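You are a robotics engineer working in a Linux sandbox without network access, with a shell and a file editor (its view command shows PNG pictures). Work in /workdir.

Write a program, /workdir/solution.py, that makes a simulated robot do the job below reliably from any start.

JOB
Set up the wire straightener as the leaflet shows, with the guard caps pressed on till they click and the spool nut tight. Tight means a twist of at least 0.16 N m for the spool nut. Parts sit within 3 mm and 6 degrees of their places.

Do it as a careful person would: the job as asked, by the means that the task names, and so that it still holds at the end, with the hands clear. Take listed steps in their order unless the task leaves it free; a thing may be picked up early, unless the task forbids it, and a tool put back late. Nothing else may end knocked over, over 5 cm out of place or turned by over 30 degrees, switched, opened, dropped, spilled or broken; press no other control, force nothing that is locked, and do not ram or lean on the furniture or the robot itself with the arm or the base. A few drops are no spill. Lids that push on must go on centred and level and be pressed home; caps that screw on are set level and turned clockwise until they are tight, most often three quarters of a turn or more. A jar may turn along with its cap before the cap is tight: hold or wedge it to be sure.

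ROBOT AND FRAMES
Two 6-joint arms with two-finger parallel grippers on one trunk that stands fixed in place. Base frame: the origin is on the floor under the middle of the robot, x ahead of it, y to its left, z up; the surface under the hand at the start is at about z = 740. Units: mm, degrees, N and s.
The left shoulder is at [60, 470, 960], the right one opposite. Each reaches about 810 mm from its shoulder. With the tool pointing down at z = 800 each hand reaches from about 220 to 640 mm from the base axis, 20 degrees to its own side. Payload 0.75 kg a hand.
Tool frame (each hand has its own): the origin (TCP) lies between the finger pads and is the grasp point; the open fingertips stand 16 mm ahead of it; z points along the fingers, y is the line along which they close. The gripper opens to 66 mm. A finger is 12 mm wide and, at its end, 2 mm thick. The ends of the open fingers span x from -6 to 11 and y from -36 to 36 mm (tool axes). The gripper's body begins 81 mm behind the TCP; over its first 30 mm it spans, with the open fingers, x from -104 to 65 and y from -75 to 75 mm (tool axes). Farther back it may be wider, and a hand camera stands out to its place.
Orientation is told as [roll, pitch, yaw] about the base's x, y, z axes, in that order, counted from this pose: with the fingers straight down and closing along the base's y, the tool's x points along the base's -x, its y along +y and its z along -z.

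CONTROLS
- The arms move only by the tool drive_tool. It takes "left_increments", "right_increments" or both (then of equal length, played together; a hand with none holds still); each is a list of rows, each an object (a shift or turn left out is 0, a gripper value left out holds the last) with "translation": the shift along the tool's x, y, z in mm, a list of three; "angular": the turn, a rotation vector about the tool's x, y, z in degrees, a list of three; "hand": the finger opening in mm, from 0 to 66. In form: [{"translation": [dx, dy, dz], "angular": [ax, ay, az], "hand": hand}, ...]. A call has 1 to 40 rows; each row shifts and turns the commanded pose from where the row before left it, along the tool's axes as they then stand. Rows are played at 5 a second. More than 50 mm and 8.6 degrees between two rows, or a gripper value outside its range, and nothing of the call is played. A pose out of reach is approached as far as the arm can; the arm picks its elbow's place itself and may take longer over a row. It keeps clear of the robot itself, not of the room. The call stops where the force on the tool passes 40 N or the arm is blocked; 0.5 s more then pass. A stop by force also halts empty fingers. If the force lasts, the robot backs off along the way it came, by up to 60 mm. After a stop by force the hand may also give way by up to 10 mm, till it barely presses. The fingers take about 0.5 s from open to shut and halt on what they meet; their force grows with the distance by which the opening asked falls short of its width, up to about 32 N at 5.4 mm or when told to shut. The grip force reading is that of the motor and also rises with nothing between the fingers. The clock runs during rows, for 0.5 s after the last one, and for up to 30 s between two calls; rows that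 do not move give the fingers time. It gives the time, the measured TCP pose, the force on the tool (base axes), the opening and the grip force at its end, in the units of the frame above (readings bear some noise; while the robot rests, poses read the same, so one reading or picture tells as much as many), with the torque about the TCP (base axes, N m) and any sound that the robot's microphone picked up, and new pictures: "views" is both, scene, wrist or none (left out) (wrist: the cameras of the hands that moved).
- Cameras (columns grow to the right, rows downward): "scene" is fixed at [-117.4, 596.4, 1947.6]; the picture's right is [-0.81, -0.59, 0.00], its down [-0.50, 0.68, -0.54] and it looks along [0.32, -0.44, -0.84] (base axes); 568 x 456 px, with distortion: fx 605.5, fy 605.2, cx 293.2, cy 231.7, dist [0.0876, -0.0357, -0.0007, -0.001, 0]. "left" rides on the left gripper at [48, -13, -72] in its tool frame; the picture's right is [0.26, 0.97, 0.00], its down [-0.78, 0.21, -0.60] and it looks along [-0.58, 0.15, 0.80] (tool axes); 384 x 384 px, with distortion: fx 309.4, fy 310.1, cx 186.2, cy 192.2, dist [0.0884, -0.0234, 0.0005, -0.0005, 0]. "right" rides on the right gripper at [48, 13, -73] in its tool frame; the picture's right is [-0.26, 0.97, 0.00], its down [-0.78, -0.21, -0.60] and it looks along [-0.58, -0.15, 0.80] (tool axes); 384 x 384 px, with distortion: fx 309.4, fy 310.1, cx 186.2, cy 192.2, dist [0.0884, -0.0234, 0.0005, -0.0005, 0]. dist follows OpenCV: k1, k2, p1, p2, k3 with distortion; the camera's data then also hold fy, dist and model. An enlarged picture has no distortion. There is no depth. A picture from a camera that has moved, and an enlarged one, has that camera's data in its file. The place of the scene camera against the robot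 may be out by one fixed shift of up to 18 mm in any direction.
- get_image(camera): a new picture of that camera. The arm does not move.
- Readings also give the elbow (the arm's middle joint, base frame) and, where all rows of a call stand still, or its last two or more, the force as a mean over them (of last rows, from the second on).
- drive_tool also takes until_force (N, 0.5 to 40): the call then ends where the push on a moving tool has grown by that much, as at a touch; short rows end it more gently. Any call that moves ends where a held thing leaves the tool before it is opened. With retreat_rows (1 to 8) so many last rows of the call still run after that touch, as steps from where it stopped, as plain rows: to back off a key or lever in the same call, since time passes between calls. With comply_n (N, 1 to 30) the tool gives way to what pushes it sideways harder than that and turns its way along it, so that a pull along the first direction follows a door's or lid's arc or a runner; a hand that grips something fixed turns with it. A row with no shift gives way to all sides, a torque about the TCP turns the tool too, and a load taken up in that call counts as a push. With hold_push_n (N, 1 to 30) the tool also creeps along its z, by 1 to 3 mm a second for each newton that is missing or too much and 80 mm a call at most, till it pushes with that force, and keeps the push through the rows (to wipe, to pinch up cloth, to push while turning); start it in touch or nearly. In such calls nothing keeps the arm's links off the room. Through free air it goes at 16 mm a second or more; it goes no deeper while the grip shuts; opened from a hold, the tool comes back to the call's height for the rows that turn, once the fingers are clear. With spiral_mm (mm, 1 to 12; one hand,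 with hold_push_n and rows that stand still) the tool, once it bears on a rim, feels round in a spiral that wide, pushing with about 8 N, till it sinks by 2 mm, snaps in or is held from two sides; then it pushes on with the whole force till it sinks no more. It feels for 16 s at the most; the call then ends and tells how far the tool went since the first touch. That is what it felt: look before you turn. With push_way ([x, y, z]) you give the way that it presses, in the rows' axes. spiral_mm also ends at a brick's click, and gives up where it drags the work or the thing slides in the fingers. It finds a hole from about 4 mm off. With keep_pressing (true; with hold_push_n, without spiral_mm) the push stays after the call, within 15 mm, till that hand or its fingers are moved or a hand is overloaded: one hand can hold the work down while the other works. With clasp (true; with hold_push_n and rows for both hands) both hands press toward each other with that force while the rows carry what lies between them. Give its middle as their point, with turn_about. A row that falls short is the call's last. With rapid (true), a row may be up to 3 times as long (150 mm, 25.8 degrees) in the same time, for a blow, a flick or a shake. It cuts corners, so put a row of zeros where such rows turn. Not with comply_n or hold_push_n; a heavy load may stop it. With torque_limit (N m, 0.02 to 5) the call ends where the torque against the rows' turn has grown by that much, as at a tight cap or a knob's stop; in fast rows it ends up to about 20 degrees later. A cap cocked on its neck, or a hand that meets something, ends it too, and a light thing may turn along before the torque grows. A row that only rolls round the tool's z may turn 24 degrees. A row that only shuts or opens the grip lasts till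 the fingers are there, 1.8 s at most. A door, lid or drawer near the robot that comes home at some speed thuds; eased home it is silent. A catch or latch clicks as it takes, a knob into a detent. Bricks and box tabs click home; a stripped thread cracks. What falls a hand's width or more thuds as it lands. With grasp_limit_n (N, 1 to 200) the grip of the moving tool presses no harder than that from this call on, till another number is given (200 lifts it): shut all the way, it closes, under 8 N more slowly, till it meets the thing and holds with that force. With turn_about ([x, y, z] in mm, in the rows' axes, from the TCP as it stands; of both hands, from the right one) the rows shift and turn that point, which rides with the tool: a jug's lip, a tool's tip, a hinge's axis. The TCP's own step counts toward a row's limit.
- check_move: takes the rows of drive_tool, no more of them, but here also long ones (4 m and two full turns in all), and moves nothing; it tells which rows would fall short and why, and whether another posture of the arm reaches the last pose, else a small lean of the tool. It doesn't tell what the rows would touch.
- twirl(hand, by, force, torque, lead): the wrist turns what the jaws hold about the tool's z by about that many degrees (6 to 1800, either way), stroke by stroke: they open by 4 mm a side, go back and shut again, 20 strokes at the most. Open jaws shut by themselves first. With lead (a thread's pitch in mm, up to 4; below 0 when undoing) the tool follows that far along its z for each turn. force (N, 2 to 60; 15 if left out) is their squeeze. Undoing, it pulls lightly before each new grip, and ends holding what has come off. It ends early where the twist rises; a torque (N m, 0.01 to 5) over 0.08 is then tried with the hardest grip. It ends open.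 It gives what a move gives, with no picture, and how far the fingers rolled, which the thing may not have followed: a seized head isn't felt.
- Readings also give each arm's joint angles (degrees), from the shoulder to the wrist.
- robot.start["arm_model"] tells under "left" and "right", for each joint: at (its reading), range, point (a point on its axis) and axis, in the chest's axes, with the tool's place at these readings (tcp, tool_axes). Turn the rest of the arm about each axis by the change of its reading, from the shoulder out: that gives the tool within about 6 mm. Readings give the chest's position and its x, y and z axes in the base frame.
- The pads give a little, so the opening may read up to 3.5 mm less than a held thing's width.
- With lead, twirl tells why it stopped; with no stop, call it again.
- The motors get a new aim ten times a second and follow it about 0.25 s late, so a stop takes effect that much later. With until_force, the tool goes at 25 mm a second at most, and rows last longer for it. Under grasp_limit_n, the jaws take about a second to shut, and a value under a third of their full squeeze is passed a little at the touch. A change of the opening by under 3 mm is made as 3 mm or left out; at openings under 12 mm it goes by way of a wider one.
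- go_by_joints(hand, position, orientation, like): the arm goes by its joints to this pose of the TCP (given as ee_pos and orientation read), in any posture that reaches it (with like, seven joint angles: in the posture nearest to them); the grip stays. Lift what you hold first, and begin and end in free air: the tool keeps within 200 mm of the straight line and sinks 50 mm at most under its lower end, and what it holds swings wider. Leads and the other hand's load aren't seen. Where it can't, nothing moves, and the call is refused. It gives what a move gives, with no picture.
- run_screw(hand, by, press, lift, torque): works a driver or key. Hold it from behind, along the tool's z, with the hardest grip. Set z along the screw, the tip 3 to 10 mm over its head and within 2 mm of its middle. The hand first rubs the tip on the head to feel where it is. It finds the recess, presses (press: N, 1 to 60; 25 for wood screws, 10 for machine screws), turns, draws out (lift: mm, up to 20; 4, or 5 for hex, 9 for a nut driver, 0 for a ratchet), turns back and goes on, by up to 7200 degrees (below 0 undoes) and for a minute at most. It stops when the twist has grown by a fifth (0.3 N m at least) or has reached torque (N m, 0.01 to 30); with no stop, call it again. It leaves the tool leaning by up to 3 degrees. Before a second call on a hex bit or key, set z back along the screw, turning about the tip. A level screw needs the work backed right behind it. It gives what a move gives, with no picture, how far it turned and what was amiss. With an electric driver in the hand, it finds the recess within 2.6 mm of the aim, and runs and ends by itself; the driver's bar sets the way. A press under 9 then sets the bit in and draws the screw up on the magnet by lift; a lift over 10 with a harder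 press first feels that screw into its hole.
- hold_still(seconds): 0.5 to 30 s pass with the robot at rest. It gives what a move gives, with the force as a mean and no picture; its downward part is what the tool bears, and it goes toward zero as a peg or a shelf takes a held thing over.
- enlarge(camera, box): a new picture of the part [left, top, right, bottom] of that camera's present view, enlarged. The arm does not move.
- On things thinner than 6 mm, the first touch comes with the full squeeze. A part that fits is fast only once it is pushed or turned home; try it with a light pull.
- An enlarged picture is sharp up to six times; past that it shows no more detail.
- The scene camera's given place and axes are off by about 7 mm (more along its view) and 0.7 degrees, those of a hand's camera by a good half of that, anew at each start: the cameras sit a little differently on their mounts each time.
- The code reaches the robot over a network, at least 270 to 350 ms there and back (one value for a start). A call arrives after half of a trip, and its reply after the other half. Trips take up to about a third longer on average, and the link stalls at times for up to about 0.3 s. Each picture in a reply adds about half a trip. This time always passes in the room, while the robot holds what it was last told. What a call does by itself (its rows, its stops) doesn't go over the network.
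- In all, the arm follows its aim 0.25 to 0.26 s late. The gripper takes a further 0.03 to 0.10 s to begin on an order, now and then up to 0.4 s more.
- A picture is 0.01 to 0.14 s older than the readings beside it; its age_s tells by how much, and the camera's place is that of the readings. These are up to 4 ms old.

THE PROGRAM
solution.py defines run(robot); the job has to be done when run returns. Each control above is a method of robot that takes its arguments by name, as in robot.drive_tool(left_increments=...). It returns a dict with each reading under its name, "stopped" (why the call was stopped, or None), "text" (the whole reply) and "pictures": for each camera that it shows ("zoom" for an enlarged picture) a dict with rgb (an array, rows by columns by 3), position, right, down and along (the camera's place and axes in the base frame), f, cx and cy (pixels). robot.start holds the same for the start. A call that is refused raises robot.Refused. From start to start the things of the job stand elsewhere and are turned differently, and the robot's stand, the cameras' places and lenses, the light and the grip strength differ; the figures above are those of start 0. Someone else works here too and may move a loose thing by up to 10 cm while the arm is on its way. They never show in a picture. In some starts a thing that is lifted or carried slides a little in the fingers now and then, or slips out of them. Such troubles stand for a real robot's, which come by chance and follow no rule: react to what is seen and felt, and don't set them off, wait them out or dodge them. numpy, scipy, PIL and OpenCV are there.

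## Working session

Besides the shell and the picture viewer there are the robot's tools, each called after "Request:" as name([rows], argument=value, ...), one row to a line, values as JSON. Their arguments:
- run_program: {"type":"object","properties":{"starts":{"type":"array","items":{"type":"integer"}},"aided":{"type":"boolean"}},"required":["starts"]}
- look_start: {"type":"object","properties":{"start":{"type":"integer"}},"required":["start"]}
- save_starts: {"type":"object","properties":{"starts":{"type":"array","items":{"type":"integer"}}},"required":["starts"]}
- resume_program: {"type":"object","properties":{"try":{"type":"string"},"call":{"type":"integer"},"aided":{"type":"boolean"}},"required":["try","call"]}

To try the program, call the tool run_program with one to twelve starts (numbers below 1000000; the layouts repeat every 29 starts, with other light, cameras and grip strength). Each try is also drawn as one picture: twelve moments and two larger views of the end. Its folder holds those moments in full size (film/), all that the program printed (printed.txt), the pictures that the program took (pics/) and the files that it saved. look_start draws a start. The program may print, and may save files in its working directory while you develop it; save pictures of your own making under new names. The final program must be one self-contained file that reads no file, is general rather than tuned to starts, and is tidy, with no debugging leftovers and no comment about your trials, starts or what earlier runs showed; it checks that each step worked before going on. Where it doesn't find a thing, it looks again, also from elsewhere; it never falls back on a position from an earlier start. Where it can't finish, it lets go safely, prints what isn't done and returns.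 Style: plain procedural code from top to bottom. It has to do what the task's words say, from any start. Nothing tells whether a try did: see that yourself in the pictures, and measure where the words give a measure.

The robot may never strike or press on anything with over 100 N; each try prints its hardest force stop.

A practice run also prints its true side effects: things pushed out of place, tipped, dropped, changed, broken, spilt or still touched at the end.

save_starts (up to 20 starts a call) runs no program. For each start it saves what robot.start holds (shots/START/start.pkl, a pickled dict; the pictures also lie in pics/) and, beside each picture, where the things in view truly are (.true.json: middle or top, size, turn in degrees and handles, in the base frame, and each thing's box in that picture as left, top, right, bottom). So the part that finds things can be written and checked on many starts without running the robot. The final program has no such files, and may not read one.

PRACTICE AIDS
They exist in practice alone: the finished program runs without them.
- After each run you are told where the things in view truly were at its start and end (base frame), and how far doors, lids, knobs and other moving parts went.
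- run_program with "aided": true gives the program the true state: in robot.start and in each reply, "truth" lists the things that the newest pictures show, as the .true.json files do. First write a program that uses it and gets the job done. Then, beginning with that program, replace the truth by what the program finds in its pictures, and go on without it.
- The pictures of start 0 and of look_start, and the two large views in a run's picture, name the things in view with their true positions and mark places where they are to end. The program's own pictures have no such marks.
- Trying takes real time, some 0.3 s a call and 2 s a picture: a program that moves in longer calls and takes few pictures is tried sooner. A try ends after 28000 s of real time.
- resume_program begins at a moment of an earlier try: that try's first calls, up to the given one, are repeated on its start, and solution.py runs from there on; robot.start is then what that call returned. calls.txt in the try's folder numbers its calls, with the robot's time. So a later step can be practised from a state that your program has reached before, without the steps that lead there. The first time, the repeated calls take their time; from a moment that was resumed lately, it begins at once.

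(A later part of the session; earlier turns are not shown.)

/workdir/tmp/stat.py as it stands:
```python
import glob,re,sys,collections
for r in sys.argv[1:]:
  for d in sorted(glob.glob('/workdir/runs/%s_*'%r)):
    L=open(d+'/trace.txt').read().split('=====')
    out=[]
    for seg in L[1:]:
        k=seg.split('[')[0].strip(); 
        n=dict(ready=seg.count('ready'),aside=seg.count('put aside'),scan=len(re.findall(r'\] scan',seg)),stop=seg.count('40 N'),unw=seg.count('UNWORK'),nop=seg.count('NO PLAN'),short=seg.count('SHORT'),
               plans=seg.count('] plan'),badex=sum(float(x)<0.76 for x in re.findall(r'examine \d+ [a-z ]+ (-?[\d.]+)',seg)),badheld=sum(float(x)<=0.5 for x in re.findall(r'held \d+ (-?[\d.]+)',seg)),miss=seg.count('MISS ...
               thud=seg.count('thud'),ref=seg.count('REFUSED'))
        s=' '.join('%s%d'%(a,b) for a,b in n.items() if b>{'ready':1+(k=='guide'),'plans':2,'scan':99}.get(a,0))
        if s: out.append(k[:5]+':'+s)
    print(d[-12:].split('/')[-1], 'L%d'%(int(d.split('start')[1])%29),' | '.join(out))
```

Request:
run_program(starts=[365,394,423,452,481,322,351,323,352,325,328,331])

```text
start 365: the program ran to its end; ended at 1241 s after 592 calls; force stops 0; side effects: none; picture: runs/035_start365/film.png
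truly, at the start (base frame, mm): straightener base middle [550.0, -26.0, 779.0], turned 11.0 degrees; brake ring middle [709.0, 429.0, 752.0], turned 123.0 degrees; wire spool middle [580.0, 259.0, 766.0], turned 20.0 degrees; brass roller middle [534.0, -213.0, 758.0], turned -59.0 degrees; nylon roller middle [674.0, -201.0, 758.0], turned -3.0 degrees; brass roller middle [597.0, -176.0, 750.0], turned 9.0 degrees; nylon roller middle [460.0, -439.0, 749.0], turned -158.0 degrees; brass roller middle [503.0, -402.0, 758.0], turned 89.0 degrees; roller guard middle [675.0, -320.0, 764.0], turned -90.0 degrees; wire guide middle [515.0, 289.0, 773.0], turned -87.0 degrees; wire guide middle [519.0, 225.0, 773.0], turned -87.0 degrees; spool nut middle [492.0, 178.0, 751.0], turned 168.0 degrees; guard cap middle [477.0, 459.0, 748.0], turned -153.0 degrees; guard cap middle [601.0, 464.0, 748.0], turned 15.0 degrees
truly, at the end (base frame, mm): straightener base middle [467.0, -6.0, 779.0], turned 42.0 degrees; brake ring middle [375.0, -90.0, 764.0], turned 94.0 degrees; wire spool middle [374.0, -89.0, 786.0], turned -21.0 degrees; brass roller middle [483.0, 24.0, 781.0], turned -1.0 degrees; brass roller middle [516.0, 53.0, 781.0], turned 99.0 degrees; brass roller middle [451.0, -6.0, 781.0], turned 107.0 degrees; roller guard middle [491.0, 17.0, 794.0], turned -138.0 degrees; wire guide middle [573.0, 91.0, 769.0], turned -137.0 degrees; wire guide middle [414.0, -54.0, 769.0], turned -137.0 degrees; spool nut middle [375.0, -90.0, 812.0], turned 167.0 degrees; guard cap middle [425.0, -19.0, 806.0], turned -80.0 degrees; guard cap middle [556.0, 51.0, 806.0], turned -121.0 degrees; spool board middle [589.0, 314.0, 751.0], turned -87.0 degrees; roller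 board middle [595.0, -320.0, 750.0], turned -90.0 degrees
The wire straightener is set up.

start 394: the program ran to its end; ended at 1379 s after 625 calls; force stops 0; side effects: none; picture: runs/035_start394/film.png
truly, at the start (base frame, mm): straightener base middle [550.0, -26.0, 779.0], turned 11.0 degrees; brake ring middle [709.0, 429.0, 752.0], turned 123.0 degrees; wire spool middle [580.0, 259.0, 766.0], turned 20.0 degrees; brass roller middle [534.0, -213.0, 758.0], turned -59.0 degrees; nylon roller middle [674.0, -201.0, 758.0], turned -3.0 degrees; brass roller middle [597.0, -176.0, 750.0], turned 9.0 degrees; roller guard middle [675.0, -320.0, 764.0], turned -90.0 degrees; wire guide middle [515.0, 289.0, 773.0], turned -87.0 degrees; wire guide middle [519.0, 225.0, 773.0], turned -87.0 degrees; spool nut middle [492.0, 178.0, 751.0], turned 168.0 degrees; guard cap middle [477.0, 459.0, 748.0], turned -153.0 degrees; guard cap middle [601.0, 464.0, 748.0], turned 15.0 degrees; spool board middle [589.0, 313.0, 751.0], turned -87.0 degrees
truly, at the end (base frame, mm): straightener base middle [477.0, -30.0, 779.0], turned 53.0 degrees; brake ring middle [402.0, -129.0, 764.0], turned 83.0 degrees; wire spool middle [401.0, -129.0, 786.0], turned -34.0 degrees; brass roller middle [514.0, 37.0, 781.0], turned -30.0 degrees; brass roller middle [488.0, 2.0, 781.0], turned 3.0 degrees; brass roller middle [461.0, -33.0, 781.0], turned 121.0 degrees; roller guard middle [495.0, -4.0, 794.0], turned -127.0 degrees; wire guide middle [433.0, -87.0, 769.0], turned -127.0 degrees; wire guide middle [563.0, 84.0, 769.0], turned -127.0 degrees; spool nut middle [402.0, -129.0, 812.0], turned -178.0 degrees; guard cap middle [554.0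, 42.0, 806.0], turned 70.0 degrees; guard cap middle [438.0, -51.0, 806.0], turned -172.0 degrees; spool board middle [589.0, 314.0, 751.0], turned -87.0 degrees; roller board middle [595.0, -320.0, 750.0], turned -90.0 degrees
The wire straightener is set up.

start 423: the program ran to its end; ended at 1277 s after 584 calls; force stops 0; side effects: none; picture: runs/035_start423/film.png
truly, at the start (base frame, mm): straightener base middle [550.0, -26.0, 779.0], turned 11.0 degrees; brake ring middle [709.0, 429.0, 752.0], turned 123.0 degrees; wire spool middle [580.0, 259.0, 766.0], turned 20.0 degrees; brass roller middle [534.0, -213.0, 758.0], turned -59.0 degrees; nylon roller middle [674.0, -201.0, 758.0], turned -3.0 degrees; brass roller middle [597.0, -176.0, 750.0], turned 9.0 degrees; nylon roller middle [460.0, -439.0, 749.0], turned -158.0 degrees; roller guard middle [675.0, -320.0, 764.0], turned -90.0 degrees; wire guide middle [515.0, 289.0, 773.0], turned -87.0 degrees; wire guide middle [519.0, 225.0, 773.0], turned -87.0 degrees; spool nut middle [492.0, 178.0, 751.0], turned 168.0 degrees; guard cap middle [477.0, 459.0, 748.0], turned -153.0 degrees; guard cap middle [601.0, 464.0, 748.0], turned 15.0 degrees; spool board middle [589.0, 313.0, 751.0], turned -87.0 degrees
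truly, at the end (base frame, mm): straightener base middle [478.0, -28.0, 779.0], turned 52.0 degrees; brake ring middle [401.0, -126.0, 764.0], turned 78.0 degrees; wire spool middle [400.0, -125.0, 786.0], turned -23.0 degrees; roller guard middle [498.0, -2.0, 794.0], turned -128.0 degrees; wire guide middle [433.0, -84.0, 769.0], turned -128.0 degrees; wire guide middle [567.0, 84.0, 769.0], turned -128.0 degrees; spool nut middle [401.0, -126.0, 812.0], turned -169.0 degrees; guard cap middle [440.0, -48.0, 806.0], turned -34.0 degrees; guard cap middle [557.0, 42.0, 806.0], turned 177.0 degrees; spool board middle [589.0, 313.0, 751.0], turned -87.0 degrees; roller board middle [595.0, -320.0, 750.0], turned -90.0 degrees
The wire straightener is set up.

start 452: the program ran to its end; ended at 1375 s after 652 calls; force stops 1, the hardest at 40 N; side effects: none; picture: runs/035_start452/film.png
truly, at the start (base frame, mm): straightener base middle [550.0, -26.0, 779.0], turned 11.0 degrees; brake ring middle [709.0, 429.0, 752.0], turned 123.0 degrees; wire spool middle [580.0, 259.0, 766.0], turned 20.0 degrees; brass roller middle [534.0, -213.0, 758.0], turned -59.0 degrees; nylon roller middle [674.0, -201.0, 758.0], turned -3.0 degrees; brass roller middle [597.0, -176.0, 750.0], turned 9.0 degrees; nylon roller middle [460.0, -439.0, 749.0], turned -158.0 degrees; brass roller middle [503.0, -402.0, 758.0], turned 89.0 degrees; roller guard middle [675.0, -320.0, 764.0], turned -90.0 degrees; wire guide middle [515.0, 289.0, 773.0], turned -87.0 degrees; wire guide middle [519.0, 225.0, 773.0], turned -87.0 degrees; spool nut middle [492.0, 178.0, 751.0], turned 168.0 degrees; guard cap middle [477.0, 459.0, 748.0], turned -153.0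 degrees; guard cap middle [601.0, 464.0, 748.0], turned 15.0 degrees; spool board middle [589.0, 313.0, 751.0], turned -87.0 degrees; roller board middle [595.0, -320.0, 750.0], turned -90.0 degrees
truly, at the end (base frame, mm): straightener base middle [468.0, -21.0, 779.0], turned 53.0 degrees; brake ring middle [392.0, -120.0, 764.0], turned 80.0 degrees; wire spool middle [392.0, -120.0, 786.0], turned -34.0 degrees; brass roller middle [505.0, 46.0, 781.0], turned 109.0 degrees; roller guard middle [486.0, 4.0, 794.0], turned -127.0 degrees; wire guide middle [424.0, -78.0, 769.0], turned -127.0 degrees; wire guide middle [554.0, 93.0, 769.0], turned -127.0 degrees; spool nut middle [392.0, -120.0, 812.0], turned -178.0 degrees; guard cap middle [545.0, 51.0, 806.0], turned 19.0 degrees; guard cap middle [429.0, -42.0, 806.0], turned 147.0 degrees; spool board middle [588.0, 314.0, 751.0], turned -87.0 degrees; roller board middle [595.0, -320.0, 750.0], turned -90.0 degrees
The wire straightener is set up.

start 481: the program ran to its end; ended at 1293 s after 607 calls; force stops 0; side effects: none; picture: runs/035_start481/film.png
truly, at the start (base frame, mm): straightener base middle [550.0, -26.0, 779.0], turned 11.0 degrees; brake ring middle [709.0, 429.0, 752.0], turned 123.0 degrees; wire spool middle [580.0, 259.0, 766.0], turned 20.0 degrees; brass roller middle [534.0, -213.0, 758.0], turned -59.0 degrees; nylon roller middle [674.0, -201.0, 758.0], turned -3.0 degrees; brass roller middle [597.0, -176.0, 750.0], turned 9.0 degrees; nylon roller middle [460.0, -439.0, 749.0], turned -158.0 degrees; brass roller middle [503.0, -402.0, 758.0], turned 89.0 degrees; roller guard middle [675.0, -320.0, 764.0], turned -90.0 degrees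; wire guide middle [515.0, 289.0, 773.0], turned -87.0 degrees; wire guide middle [519.0, 225.0, 773.0], turned -87.0 degrees; spool nut middle [492.0, 178.0, 751.0], turned 168.0 degrees; guard cap middle [477.0, 459.0, 748.0], turned -153.0 degrees; guard cap middle [601.0, 464.0, 748.0], turned 15.0 degrees; roller board middle [595.0, -320.0, 750.0], turned -90.0 degrees
truly, at the end (base frame, mm): straightener base middle [471.0, -2.0, 779.0], turned 41.0 degrees; brake ring middle [378.0, -85.0, 764.0], turned 93.0 degrees; wire spool middle [377.0, -84.0, 786.0], turned -10.0 degrees; brass roller middle [455.0, -2.0, 781.0], turned -65.0 degrees; brass roller middle [521.0, 56.0, 781.0], turned 94.0 degrees; brass roller middle [488.0, 27.0, 781.0], turned 130.0 degrees; roller guard middle [495.0, 20.0, 794.0], turned -139.0 degrees; wire guide middle [579.0, 93.0, 769.0], turned -139.0 degrees; wire guide middle [417.0, -49.0, 769.0], turned -138.0 degrees; spool nut middle [377.0, -85.0, 812.0], turned -177.0 degrees; guard cap middle [561.0, 53.0, 806.0], turned -19.0 degrees; guard cap middle [429.0, -15.0, 806.0], turned 175.0 degrees; spool board middle [588.0, 314.0, 751.0], turned -87.0 degrees; roller board middle [595.0, -320.0, 750.0], turned -90.0 degrees
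The wire straightener is set up.

start 322: the program ran to its end; ended at 1159 s after 581 calls; force stops 0; side effects: none; picture: runs/035_start322/film.png
truly, at the start (base frame, mm): straightener base middle [575.0, 15.0, 779.0], turned -44.0 degrees; brake ring middle [460.0, 416.0, 750.0], turned -162.0 degrees; wire spool middle [731.0, 408.0, 763.0], turned 14.0 degrees; brass roller middle [568.0, -234.0, 758.0], turned -42.0 degrees; nylon roller middle [490.0, -249.0, 758.0], turned -102.0 degrees; brass roller middle [546.0, -278.0, 758.0], turned -125.0 degrees; brass roller middle [605.0, -385.0, 758.0], turned 43.0 degrees; roller guard middle [670.0, -358.0, 764.0], turned -98.0 degrees; wire guide middle [520.0, 290.0, 773.0], turned -90.0 degrees; wire guide middle [520.0, 225.0, 773.0], turned -90.0 degrees; spool nut middle [463.0, 263.0, 749.0], turned -1.0 degrees; guard cap middle [562.0, 259.0, 757.0], turned 19.0 degrees; guard cap middle [646.0, 357.0, 757.0], turned 80.0 degrees; roller board middle [591.0, -347.0, 750.0], turned -98.0 degrees; spool board middle [595.0, 310.0, 751.0], turned -90.0 degrees
truly, at the end (base frame, mm): straightener base middle [521.0, -27.0, 779.0], turned -70.0 degrees; brake ring middle [478.0, 90.0, 764.0], turned -89.0 degrees; wire spool middle [479.0, 91.0, 786.0], turned -105.0 degrees; roller guard middle [532.0, -57.0, 794.0], turned -70.0 degrees; wire guide middle [570.0, -161.0, 769.0], turned -70.0 degrees; wire guide middle [496.0, 41.0, 769.0], turned -70.0 degrees; spool nut middle [478.0, 90.0, 812.0], turned -41.0 degrees; guard cap middle [540.0, -131.0, 806.0], turned -28.0 degrees; guard cap middle [524.0, 17.0, 806.0], turned 45.0 degrees; spool board middle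 [595.0, 310.0, 751.0], turned -90.0 degrees; roller board middle [591.0, -347.0, 750.0], turned -98.0 degrees
The wire straightener is set up.

start 351: the program ran to its end; ended at 1134 s after 565 calls; force stops 0; side effects: none; picture: runs/035_start351/film.png
truly, at the start (base frame, mm): straightener base middle [575.0, 15.0, 779.0], turned -44.0 degrees; brake ring middle [460.0, 416.0, 750.0], turned -162.0 degrees; wire spool middle [731.0, 408.0, 763.0], turned 14.0 degrees; brass roller middle [568.0, -234.0, 758.0], turned -42.0 degrees; nylon roller middle [490.0, -249.0, 758.0], turned -102.0 degrees; brass roller middle [546.0, -278.0, 758.0], turned -125.0 degrees; nylon roller middle [519.0, -421.0, 758.0], turned -171.0 degrees; brass roller middle [605.0, -385.0, 758.0], turned 43.0 degrees; roller guard middle [670.0, -358.0, 764.0], turned -98.0 degrees; wire guide middle [520.0, 290.0, 773.0], turned -90.0 degrees; wire guide middle [520.0, 225.0, 773.0], turned -90.0 degrees; spool nut middle [463.0, 263.0, 749.0], turned -1.0 degrees; guard cap middle [562.0, 259.0, 757.0], turned 19.0 degrees; guard cap middle [646.0, 357.0, 757.0], turned 80.0 degrees; spool board middle [595.0, 310.0, 751.0], turned -90.0 degrees
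truly, at the end (base frame, mm): straightener base middle [515.0, -31.0, 779.0], turned -72.0 degrees; wire spool middle [478.0, 88.0, 786.0], turned -106.0 degrees; roller guard middle [525.0, -62.0, 794.0], turned -72.0 degrees; wire guide middle [558.0, -167.0, 769.0], turned -72.0 degrees; wire guide middle [494.0, 37.0, 769.0], turned -72.0 degrees; spool nut middle [478.0, 88.0, 812.0], turned 79.0 degrees; guard cap middle [521.0, 12.0, 806.0], turned -7.0 degrees; guard cap middle [530.0, -136.0, 806.0], turned 35.0 degrees; spool board middle [593.0, 311.0, 751.0], turned -90.0 degrees; roller board middle [591.0, -347.0, 750.0], turned -98.0 degrees
The wire straightener is set up.

start 323: the program ran to its end; ended at 1196 s after 606 calls; force stops 0; side effects: none; picture: runs/035_start323/film.png
truly, at the start (base frame, mm): straightener base middle [562.0, -17.0, 779.0], turned -53.0 degrees; brake ring middle [593.0, 223.0, 754.0], turned 4.0 degrees; wire spool middle [649.0, 368.0, 766.0], turned -84.0 degrees; brass roller middle [569.0, -201.0, 758.0], turned -85.0 degrees; nylon roller middle [545.0, -407.0, 758.0], turned 115.0 degrees; brass roller middle [550.0, -335.0, 758.0], turned 142.0 degrees; nylon roller middle [525.0, -452.0, 749.0], turned 122.0 degrees; brass roller middle [654.0, -434.0, 758.0], turned 28.0 degrees; roller guard middle [656.0, -315.0, 764.0], turned -91.0 degrees; wire guide middle [506.0, 288.0, 773.0], turned -79.0 degrees; wire guide middle [518.0, 224.0, 773.0], turned -79.0 degrees; spool nut middle [690.0, 442.0, 751.0], turned 35.0 degrees; guard cap middle [688.0, 313.0, 757.0], turned -177.0 degrees; guard cap middle [476.0, 419.0, 757.0], turned -173.0 degrees; roller board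 middle [576.0, -313.0, 750.0], turned -91.0 degrees
truly, at the end (base frame, mm): straightener base middle [507.0, -50.0, 779.0], turned -31.0 degrees; wire spool middle [399.0, 14.0, 786.0], turned -128.0 degrees; roller guard middle [534.0, -67.0, 794.0], turned 149.0 degrees; wire guide middle [631.0, -123.0, 769.0], turned -30.0 degrees; wire guide middle [445.0, -14.0, 769.0], turned -31.0 degrees; spool nut middle [399.0, 13.0, 812.0], turned -32.0 degrees; guard cap middle [482.0, -14.0, 806.0], turned 165.0 degrees; guard cap middle [588.0, -118.0, 806.0], turned 37.0 degrees; spool board middle [575.0, 322.0, 751.0], turned -79.0 degrees; roller board middle [576.0, -313.0, 750.0], turned -91.0 degrees
The wire straightener is set up.

start 352: the program ran to its end; ended at 1193 s after 604 calls; force stops 0; side effects: none; picture: runs/035_start352/film.png
truly, at the start (base frame, mm): straightener base middle [562.0, -17.0, 779.0], turned -53.0 degrees; brake ring middle [593.0, 223.0, 754.0], turned 4.0 degrees; wire spool middle [649.0, 368.0, 766.0], turned -84.0 degrees; brass roller middle [569.0, -201.0, 758.0], turned -85.0 degrees; nylon roller middle [545.0, -407.0, 758.0], turned 115.0 degrees; brass roller middle [550.0, -335.0, 758.0], turned 142.0 degrees; nylon roller middle [525.0, -452.0, 749.0], turned 122.0 degrees; brass roller middle [654.0, -434.0, 758.0], turned 28.0 degrees; roller guard middle [656.0, -315.0, 764.0], turned -91.0 degrees; wire guide middle [506.0, 288.0, 773.0], turned -79.0 degrees; wire guide middle [518.0, 224.0, 773.0], turned -79.0 degrees; spool nut middle [690.0, 442.0, 751.0], turned 35.0 degrees; guard cap middle [688.0, 313.0, 757.0], turned -177.0 degrees; guard cap middle [476.0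, 419.0, 757.0], turned -173.0 degrees; spool board middle [576.0, 322.0, 751.0], turned -79.0 degrees; roller board middle [576.0, -313.0, 750.0], turned -91.0 degrees
truly, at the end (base frame, mm): straightener base middle [496.0, -60.0, 779.0], turned -26.0 degrees; brake ring middle [383.0, -6.0, 764.0], turned -23.0 degrees; wire spool middle [383.0, -5.0, 786.0], turned -123.0 degrees; brass roller middle [569.0, -83.0, 781.0], turned -101.0 degrees; brass roller middle [530.0, -64.0, 781.0], turned 152.0 degrees; brass roller middle [490.0, -45.0, 781.0], turned 118.0 degrees; roller guard middle [524.0, -73.0, 794.0], turned 154.0 degrees; wire guide middle [625.0, -122.0, 769.0], turned -26.0 degrees; wire guide middle [431.0, -28.0, 769.0], turned -25.0 degrees; spool nut middle [383.0, -6.0, 812.0], turned -42.0 degrees; guard cap middle [582.0, -121.0, 806.0], turned 119.0 degrees; guard cap middle [468.0, -26.0, 806.0], turned 125.0 degrees; spool board middle [576.0, 322.0, 751.0], turned -79.0 degrees; roller board middle [576.0, -313.0, 750.0], turned -91.0 degrees
The wire straightener is set up.

start 325: the program ran to its end; ended at 1220 s after 629 calls; force stops 1, the hardest at 40 N; side effects: none; picture: runs/035_start325/film.png
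truly, at the start (base frame, mm): straightener base middle [504.0, 0.0, 779.0], turned -112.0 degrees; brake ring middle [518.0, 360.0, 754.0], turned -49.0 degrees; wire spool middle [600.0, 447.0, 762.0], turned 13.0 degrees; brass roller middle [538.0, -247.0, 758.0], turned 25.0 degrees; nylon roller middle [550.0, -453.0, 749.0], turned 6.0 degrees; brass roller middle [560.0, -337.0, 758.0], turned -22.0 degrees; nylon roller middle [479.0, -239.0, 758.0], turned 37.0 degrees; brass roller middle [689.0, -460.0, 750.0], turned -174.0 degrees; roller guard middle [675.0, -320.0, 764.0], turned -90.0 degrees; wire guide middle [520.0, 290.0, 773.0], turned -90.0 degrees; wire guide middle [520.0, 225.0, 773.0], turned -90.0 degrees; spool nut middle [685.0, 438.0, 752.0], turned 17.0 degrees; guard cap middle [647.0, 216.0, 757.0], turned 16.0 degrees; guard cap middle [462.0, 293.0, 748.0], turned -32.0 degrees; spool board middle [595.0, 310.0, 751.0], turned -90.0 degrees; roller board middle [595.0, -320.0, 750.0], turned -90.0 degrees
truly, at the end (base frame, mm): straightener base middle [487.0, 11.0, 779.0], turned -120.0 degrees; brake ring middle [549.0, 120.0, 764.0], turned -87.0 degrees; wire spool middle [549.0, 120.0, 786.0], turned -78.0 degrees; roller guard middle [472.0, -16.0, 794.0], turned -120.0 degrees; wire guide middle [416.0, -113.0, 769.0], turned -119.0 degrees; wire guide middle [523.0, 74.0, 769.0], turned -120.0 degrees; spool nut middle [549.0, 120.0, 812.0], turned -79.0 degrees; guard cap middle [523.0, 37.0, 806.0], turned -10.0 degrees; guard cap middle [420.0, -70.0, 806.0], turned -87.0 degrees; spool board middle [594.0, 310.0, 751.0], turned -90.0 degrees; roller board middle [595.0, -320.0, 750.0], turned -90.0 degrees
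The wire straightener is set up.

start 328: the program ran to its end; ended at 1106 s after 547 calls; force stops 0; side effects: none; picture: runs/035_start328/film.png
truly, at the start (base frame, mm): straightener base middle [458.0, -40.0, 779.0], turned -3.0 degrees; brake ring middle [591.0, 218.0, 754.0], turned -22.0 degrees; wire spool middle [567.0, 305.0, 766.0], turned 178.0 degrees; brass roller middle [449.0, -231.0, 750.0], turned -4.0 degrees; nylon roller middle [386.0, -390.0, 758.0], turned 61.0 degrees; brass roller middle [486.0, -330.0, 758.0], turned -174.0 degrees; nylon roller middle [363.0, -253.0, 749.0], turned -77.0 degrees; brass roller middle [455.0, -417.0, 758.0], turned -15.0 degrees; roller guard middle [575.0, -370.0, 764.0], turned -90.0 degrees; wire guide middle [416.0, 217.0, 773.0], turned -100.0 degrees; wire guide middle [405.0, 153.0, 773.0], turned -100.0 degrees; spool nut middle [567.0, 161.0, 757.0], turned -146.0 degrees; guard cap middle [515.0, 215.0, 757.0], turned -64.0 degrees; guard cap middle [429.0, 339.0, 757.0], turned -73.0 degrees; roller board middle [495.0, -370.0, 750.0], turned -90.0 degrees; spool board middle [494.0, 224.0, 751.0], turned -100.0 degrees
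truly, at the end (base frame, mm): straightener base middle [443.0, -70.0, 779.0], turned -17.0 degrees; brake ring middle [324.0, -34.0, 764.0], turned -63.0 degrees; wire spool middle [324.0, -33.0, 786.0], turned 112.0 degrees; roller guard middle [474.0, -80.0, 794.0], turned 163.0 degrees; wire guide middle [374.0, -49.0, 769.0], turned -17.0 degrees; wire guide middle [580.0, -112.0, 769.0], turned -17.0 degrees; spool nut middle [324.0, -33.0, 812.0], turned 161.0 degrees; guard cap middle [537.0, -118.0, 806.0], turned -80.0 degrees; guard cap middle [410.0, -41.0, 806.0], turned -114.0 degrees; roller board middle [495.0, -370.0, 750.0], turned -90.0 degrees; spool board middle [493.0, 224.0, 751.0], turned -100.0 degrees
The wire straightener is set up.

start 331: the program ran to its end; ended at 1071 s after 529 calls; force stops 0; side effects: none; picture: runs/035_start331/film.png
truly, at the start (base frame, mm): straightener base middle [403.0, -43.0, 779.0], turned 69.0 degrees; brake ring middle [455.0, 394.0, 751.0], turned -77.0 degrees; wire spool middle [537.0, 309.0, 766.0], turned 68.0 degrees; brass roller middle [454.0, -236.0, 749.0], turned -82.0 degrees; nylon roller middle [349.0, -455.0, 758.0], turned -102.0 degrees; brass roller middle [410.0, -393.0, 758.0], turned -77.0 degrees; nylon roller middle [330.0, -310.0, 758.0], turned -138.0 degrees; brass roller middle [374.0, -519.0, 750.0], turned 4.0 degrees; roller guard middle [522.0, -372.0, 764.0], turned -87.0 degrees; wire guide middle [343.0, 246.0, 773.0], turned -92.0 degrees; wire guide middle [340.0, 181.0, 773.0], turned -92.0 degrees; spool nut middle [392.0, 347.0, 757.0], turned -165.0 degrees; guard cap middle [379.0, 197.0, 757.0], turned -57.0 degrees; guard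 cap middle [361.0, 282.0, 757.0], turned -90.0 degrees; spool board middle [419.0, 263.0, 751.0], turned -92.0 degrees; roller board middle [442.0, -376.0, 750.0], turned -87.0 degrees
truly, at the end (base frame, mm): straightener base middle [391.0, -37.0, 779.0], turned 63.0 degrees; brake ring middle [335.0, -150.0, 764.0], turned 139.0 degrees; wire spool middle [335.0, -150.0, 786.0], turned 120.0 degrees; roller guard middle [405.0, -8.0, 794.0], turned -116.0 degrees; wire guide middle [359.0, -102.0, 769.0], turned 63.0 degrees; wire guide middle [454.0, 90.0, 769.0], turned -116.0 degrees; spool nut middle [335.0, -149.0, 812.0], turned 35.0 degrees; guard cap middle [453.0, 48.0, 806.0], turned -78.0 degrees; guard cap middle [357.0, -65.0, 806.0], turned -31.0 degrees; roller board middle [442.0, -376.0, 750.0], turned -87.0 degrees; spool board middle [419.0, 263.0, 751.0], turned -92.0 degrees
The wire straightener is set up.
```

```bash
cd /workdir; for d in runs/035_start*; do s=${d##*start}; grep -E "\] drag|STOPPED" $d/trace.txt | grep -v "torque grew" | sed "s/^/L$((s%29)) $s /" | cut -c1-130; done | grep -v " dragged" | sed 's/drive_tool stopped in row//; s/the force on the tool passed its limit/FORCE/'; python tmp/stat.py 035; python tmp/stat.py 034
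```

```text
L3 322 [96 194] drag right [104. -18.  24.] [-60.62 -38.79   0.  ] 5.3 tilt 48 yaw 15 q2 56
L3 322 [108 226] drag right [76.  10.5 23. ] [-43.54 -31.92   0.  ] 5.5 tilt 36 yaw 30 q2 53
L4 323 [97 188] drag right [-125.    0.   24.] [-58.21 -69.03   0.  ] 5.1 tilt 48 yaw 15 q2 59
L4 323 [107 220] drag right [-125.    0.   24.] [-19.83 -30.03   0.  ] 3.5 tilt 40 yaw 120 q2 59
L4 323 [119 252] drag left [-125.    0.   24.] [-5.51 18.03  0.  ] 2.4 tilt 20 yaw 75 q2 60
L6 325 [89 169] drag left [104. -18.  24.] [-24.7   26.86   0.  ] 4.6 tilt 44 yaw 165 q2 63
L6 325 [101 196] drag left [76.  10.5 23. ] [-12.72  13.02   0.  ] 5.1 tilt 36 yaw 150 q2 55
L6 325 [106 207] STOPPED  5 (left hand): FORCE at 40 N (the readings
L9 328 [88 166] drag right [104. -18.  24.] [-34.98 -43.15   0.  ] 3.7 tilt 32 yaw 135 q2 59
L12 331 [94 177] drag left [-125.    0.   24.] [-12.83  14.08   0.  ] 4.7 tilt 44 yaw 165 q2 58
L3 351 [99 194] drag right [104. -18.  24.] [-60.62 -38.8    0.  ] 5.3 tilt 48 yaw 15 q2 56
L3 351 [109 222] drag right [76.  10.5 23. ] [-43.44 -32.05   0.  ] 5.8 tilt 36 yaw 30 q2 50
L4 352 [94 179] drag right [-125.    0.   24.] [-58.11 -69.1    0.  ] 5.1 tilt 48 yaw 15 q2 59
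L4 352 [107 214] drag right [-125.    0.   24.] [-37.07 -61.86   0.  ] 3.4 tilt 32 yaw 120 q2 59
L4 352 [118 243] drag left [-125.    0.   24.] [-8.49 36.91  0.  ] 2.8 tilt 28 yaw 75 q2 59
L17 365 [95 178] drag left [-125.    0.   24.] [-32.45  86.79   0.  ] 3.8 tilt 32 yaw 45 q2 61
L17 365 [106 214] drag right [-125.    0.   24.] [-29.95 -88.05   0.  ] 3.2 tilt 28 yaw 120 q2 59
L17 365 [111 240] STOPPED  32 (right hand): the held thing left the tool; the commanded pose is now th
L17 365 [118 250] drag right [-125.    0.   24.] [-24.07 -71.64   0.  ] 2.0 tilt 8 yaw 105 q2 63
L17 365 [125 277] STOPPED  9 (right hand): the held thing left the tool; the commanded pose is now the
L17 365 [132 286] drag left [76.  10.5 23. ] [-62.62  64.94   0.  ] 5.3 tilt 48 yaw 165 q2 55
L17 394 [95 187] drag left [-125.    0.   24.] [-32.49  86.77   0.  ] 3.8 tilt 32 yaw 45 q2 60
L17 394 [107 224] drag right [-125.    0.   24.] [-30.18 -87.89   0.  ] 3.3 tilt 28 yaw 120 q2 57
L17 394 [113 253] STOPPED  37 (right hand): the held thing left the tool; the commanded pose is now th
L17 394 [120 264] drag right [-125.    0.   24.] [-24.54 -71.55   0.  ] 2.0 tilt 8 yaw 90 q2 61
L17 394 [130 298] drag left [76.  10.5 23. ] [-62.79  64.68   0.  ] 5.3 tilt 48 yaw 165 q2 56
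L17 394 [142 334] drag left [-125.    0.   24.] [ 25.16 -31.47   0.  ] 4.2 tilt 36 yaw 150 q2 64
L17 423 [92 175] drag left [-125.    0.   24.] [-32.48  86.77   0.  ] 3.8 tilt 32 yaw 45 q2 61
L17 423 [101 208] drag right [-125.    0.   24.] [-30.13 -88.05   0.  ] 3.2 tilt 28 yaw 120 q2 59
L17 423 [107 235] STOPPED  33 (right hand): the held thing left the tool; the commanded pose is now th
L17 423 [114 245] drag right [-125.    0.   24.] [-24.39 -71.57   0.  ] 2.0 tilt 8 yaw 105 q2 63
L17 423 [124 276] drag left [76.  10.5 23. ] [-62.75  64.76   0.  ] 5.3 tilt 48 yaw 165 q2 55
L17 423 [137 315] drag left [-125.    0.   24.] [ 24.81 -31.66   0.  ] 4.2 tilt 36 yaw 150 q2 65
L17 452 [93 177] drag left [-125.    0.   24.] [-32.54  86.72   0.  ] 3.8 tilt 32 yaw 45 q2 61
L17 452 [104 213] drag left [-125.    0.   24.] [-26.3   70.94   0.  ] 2.0 tilt 8 yaw 90 q2 61
L17 452 [116 246] drag right [-125.    0.   24.] [-33.44 -84.12   0.  ] 4.5 tilt 40 yaw 150 q2 59
L17 452 [128 284] drag left [76.  10.5 23. ] [-23.57  27.96   0.  ] 5.3 tilt 36 yaw 0 q2 59
L17 452 [135 309] STOPPED  13 (left hand): the held thing left the tool; the commanded pose is now the
L17 452 [142 318] drag left [-125.    0.   24.] [ 14.22 -39.15   0.  ] 1.9 tilt 4 yaw 90 q2 71
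L17 452 [152 347] drag left [-125.    0.   24.] [ 15.57 -37.78   0.  ] 2.3 tilt 16 yaw 75 q2 64
L17 452 [161 372] drag left [-125.    0.   24.] [ 17.51 -36.28   0.  ] 3.6 tilt 24 yaw 45 q2 64
L17 452 [168 392] STOPPED  5 (left hand): FORCE at 40 N (the readings
L17 452 [175 402] drag left [-125.    0.   24.] [ 19.99 -34.65   0.  ] 4.4 tilt 36 yaw 150 q2 64
L17 452 [184 424] drag left [76.  10.5 23. ] [-53.04  48.65   0.  ] 4.7 tilt 44 yaw 165 q2 60
L17 452 [189 440] STOPPED  9 (left hand): the held thing left the tool; the commanded pose is now the 
L17 452 [196 450] drag left [76.  10.5 23. ] [-52.95  48.75   0.  ] 4.7 tilt 44 yaw 165 q2 60
L17 481 [93 181] drag left [-125.    0.   24.] [-32.46  86.77   0.  ] 3.8 tilt 32 yaw 45 q2 61
L17 481 [104 215] drag right [-125.    0.   24.] [-30.16 -88.07   0.  ] 3.2 tilt 28 yaw 120 q2 59
L17 481 [115 251] drag right [-125.    0.   24.] [-12.32 -35.81   0.  ] 1.9 tilt 4 yaw 90 q2 68
L17 481 [125 280] drag left [76.  10.5 23. ] [-62.87  64.74   0.  ] 5.4 tilt 48 yaw 165 q2 54
035_start322 L3 guide:ready3
035_start323 L4 
035_start325 L6 
035_start328 L9 nut:ready3
035_start331 L12 nut:ready5
035_start351 L3 
035_start352 L4 guide:ready3
035_start365 L17 brass:badex1
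035_start394 L17 nut:ready8
035_start423 L17 cap:ready3
035_start452 L17 
035_start481 L17 cap:plans3
034_start310 L20 guard:ready3 aside1 | ring:badex1
034_start312 L22 nut:badex1
034_start315 L25 
034_start317 L27 
034_start319 L0 
034_start324 L5 spool:ready3 | nut:plans3
034_start327 L8 
034_start330 L11 ring:ready2
034_start332 L13 
034_start336 L17 guide:nop7
034_start348 L0 
034_start361 L13 
```

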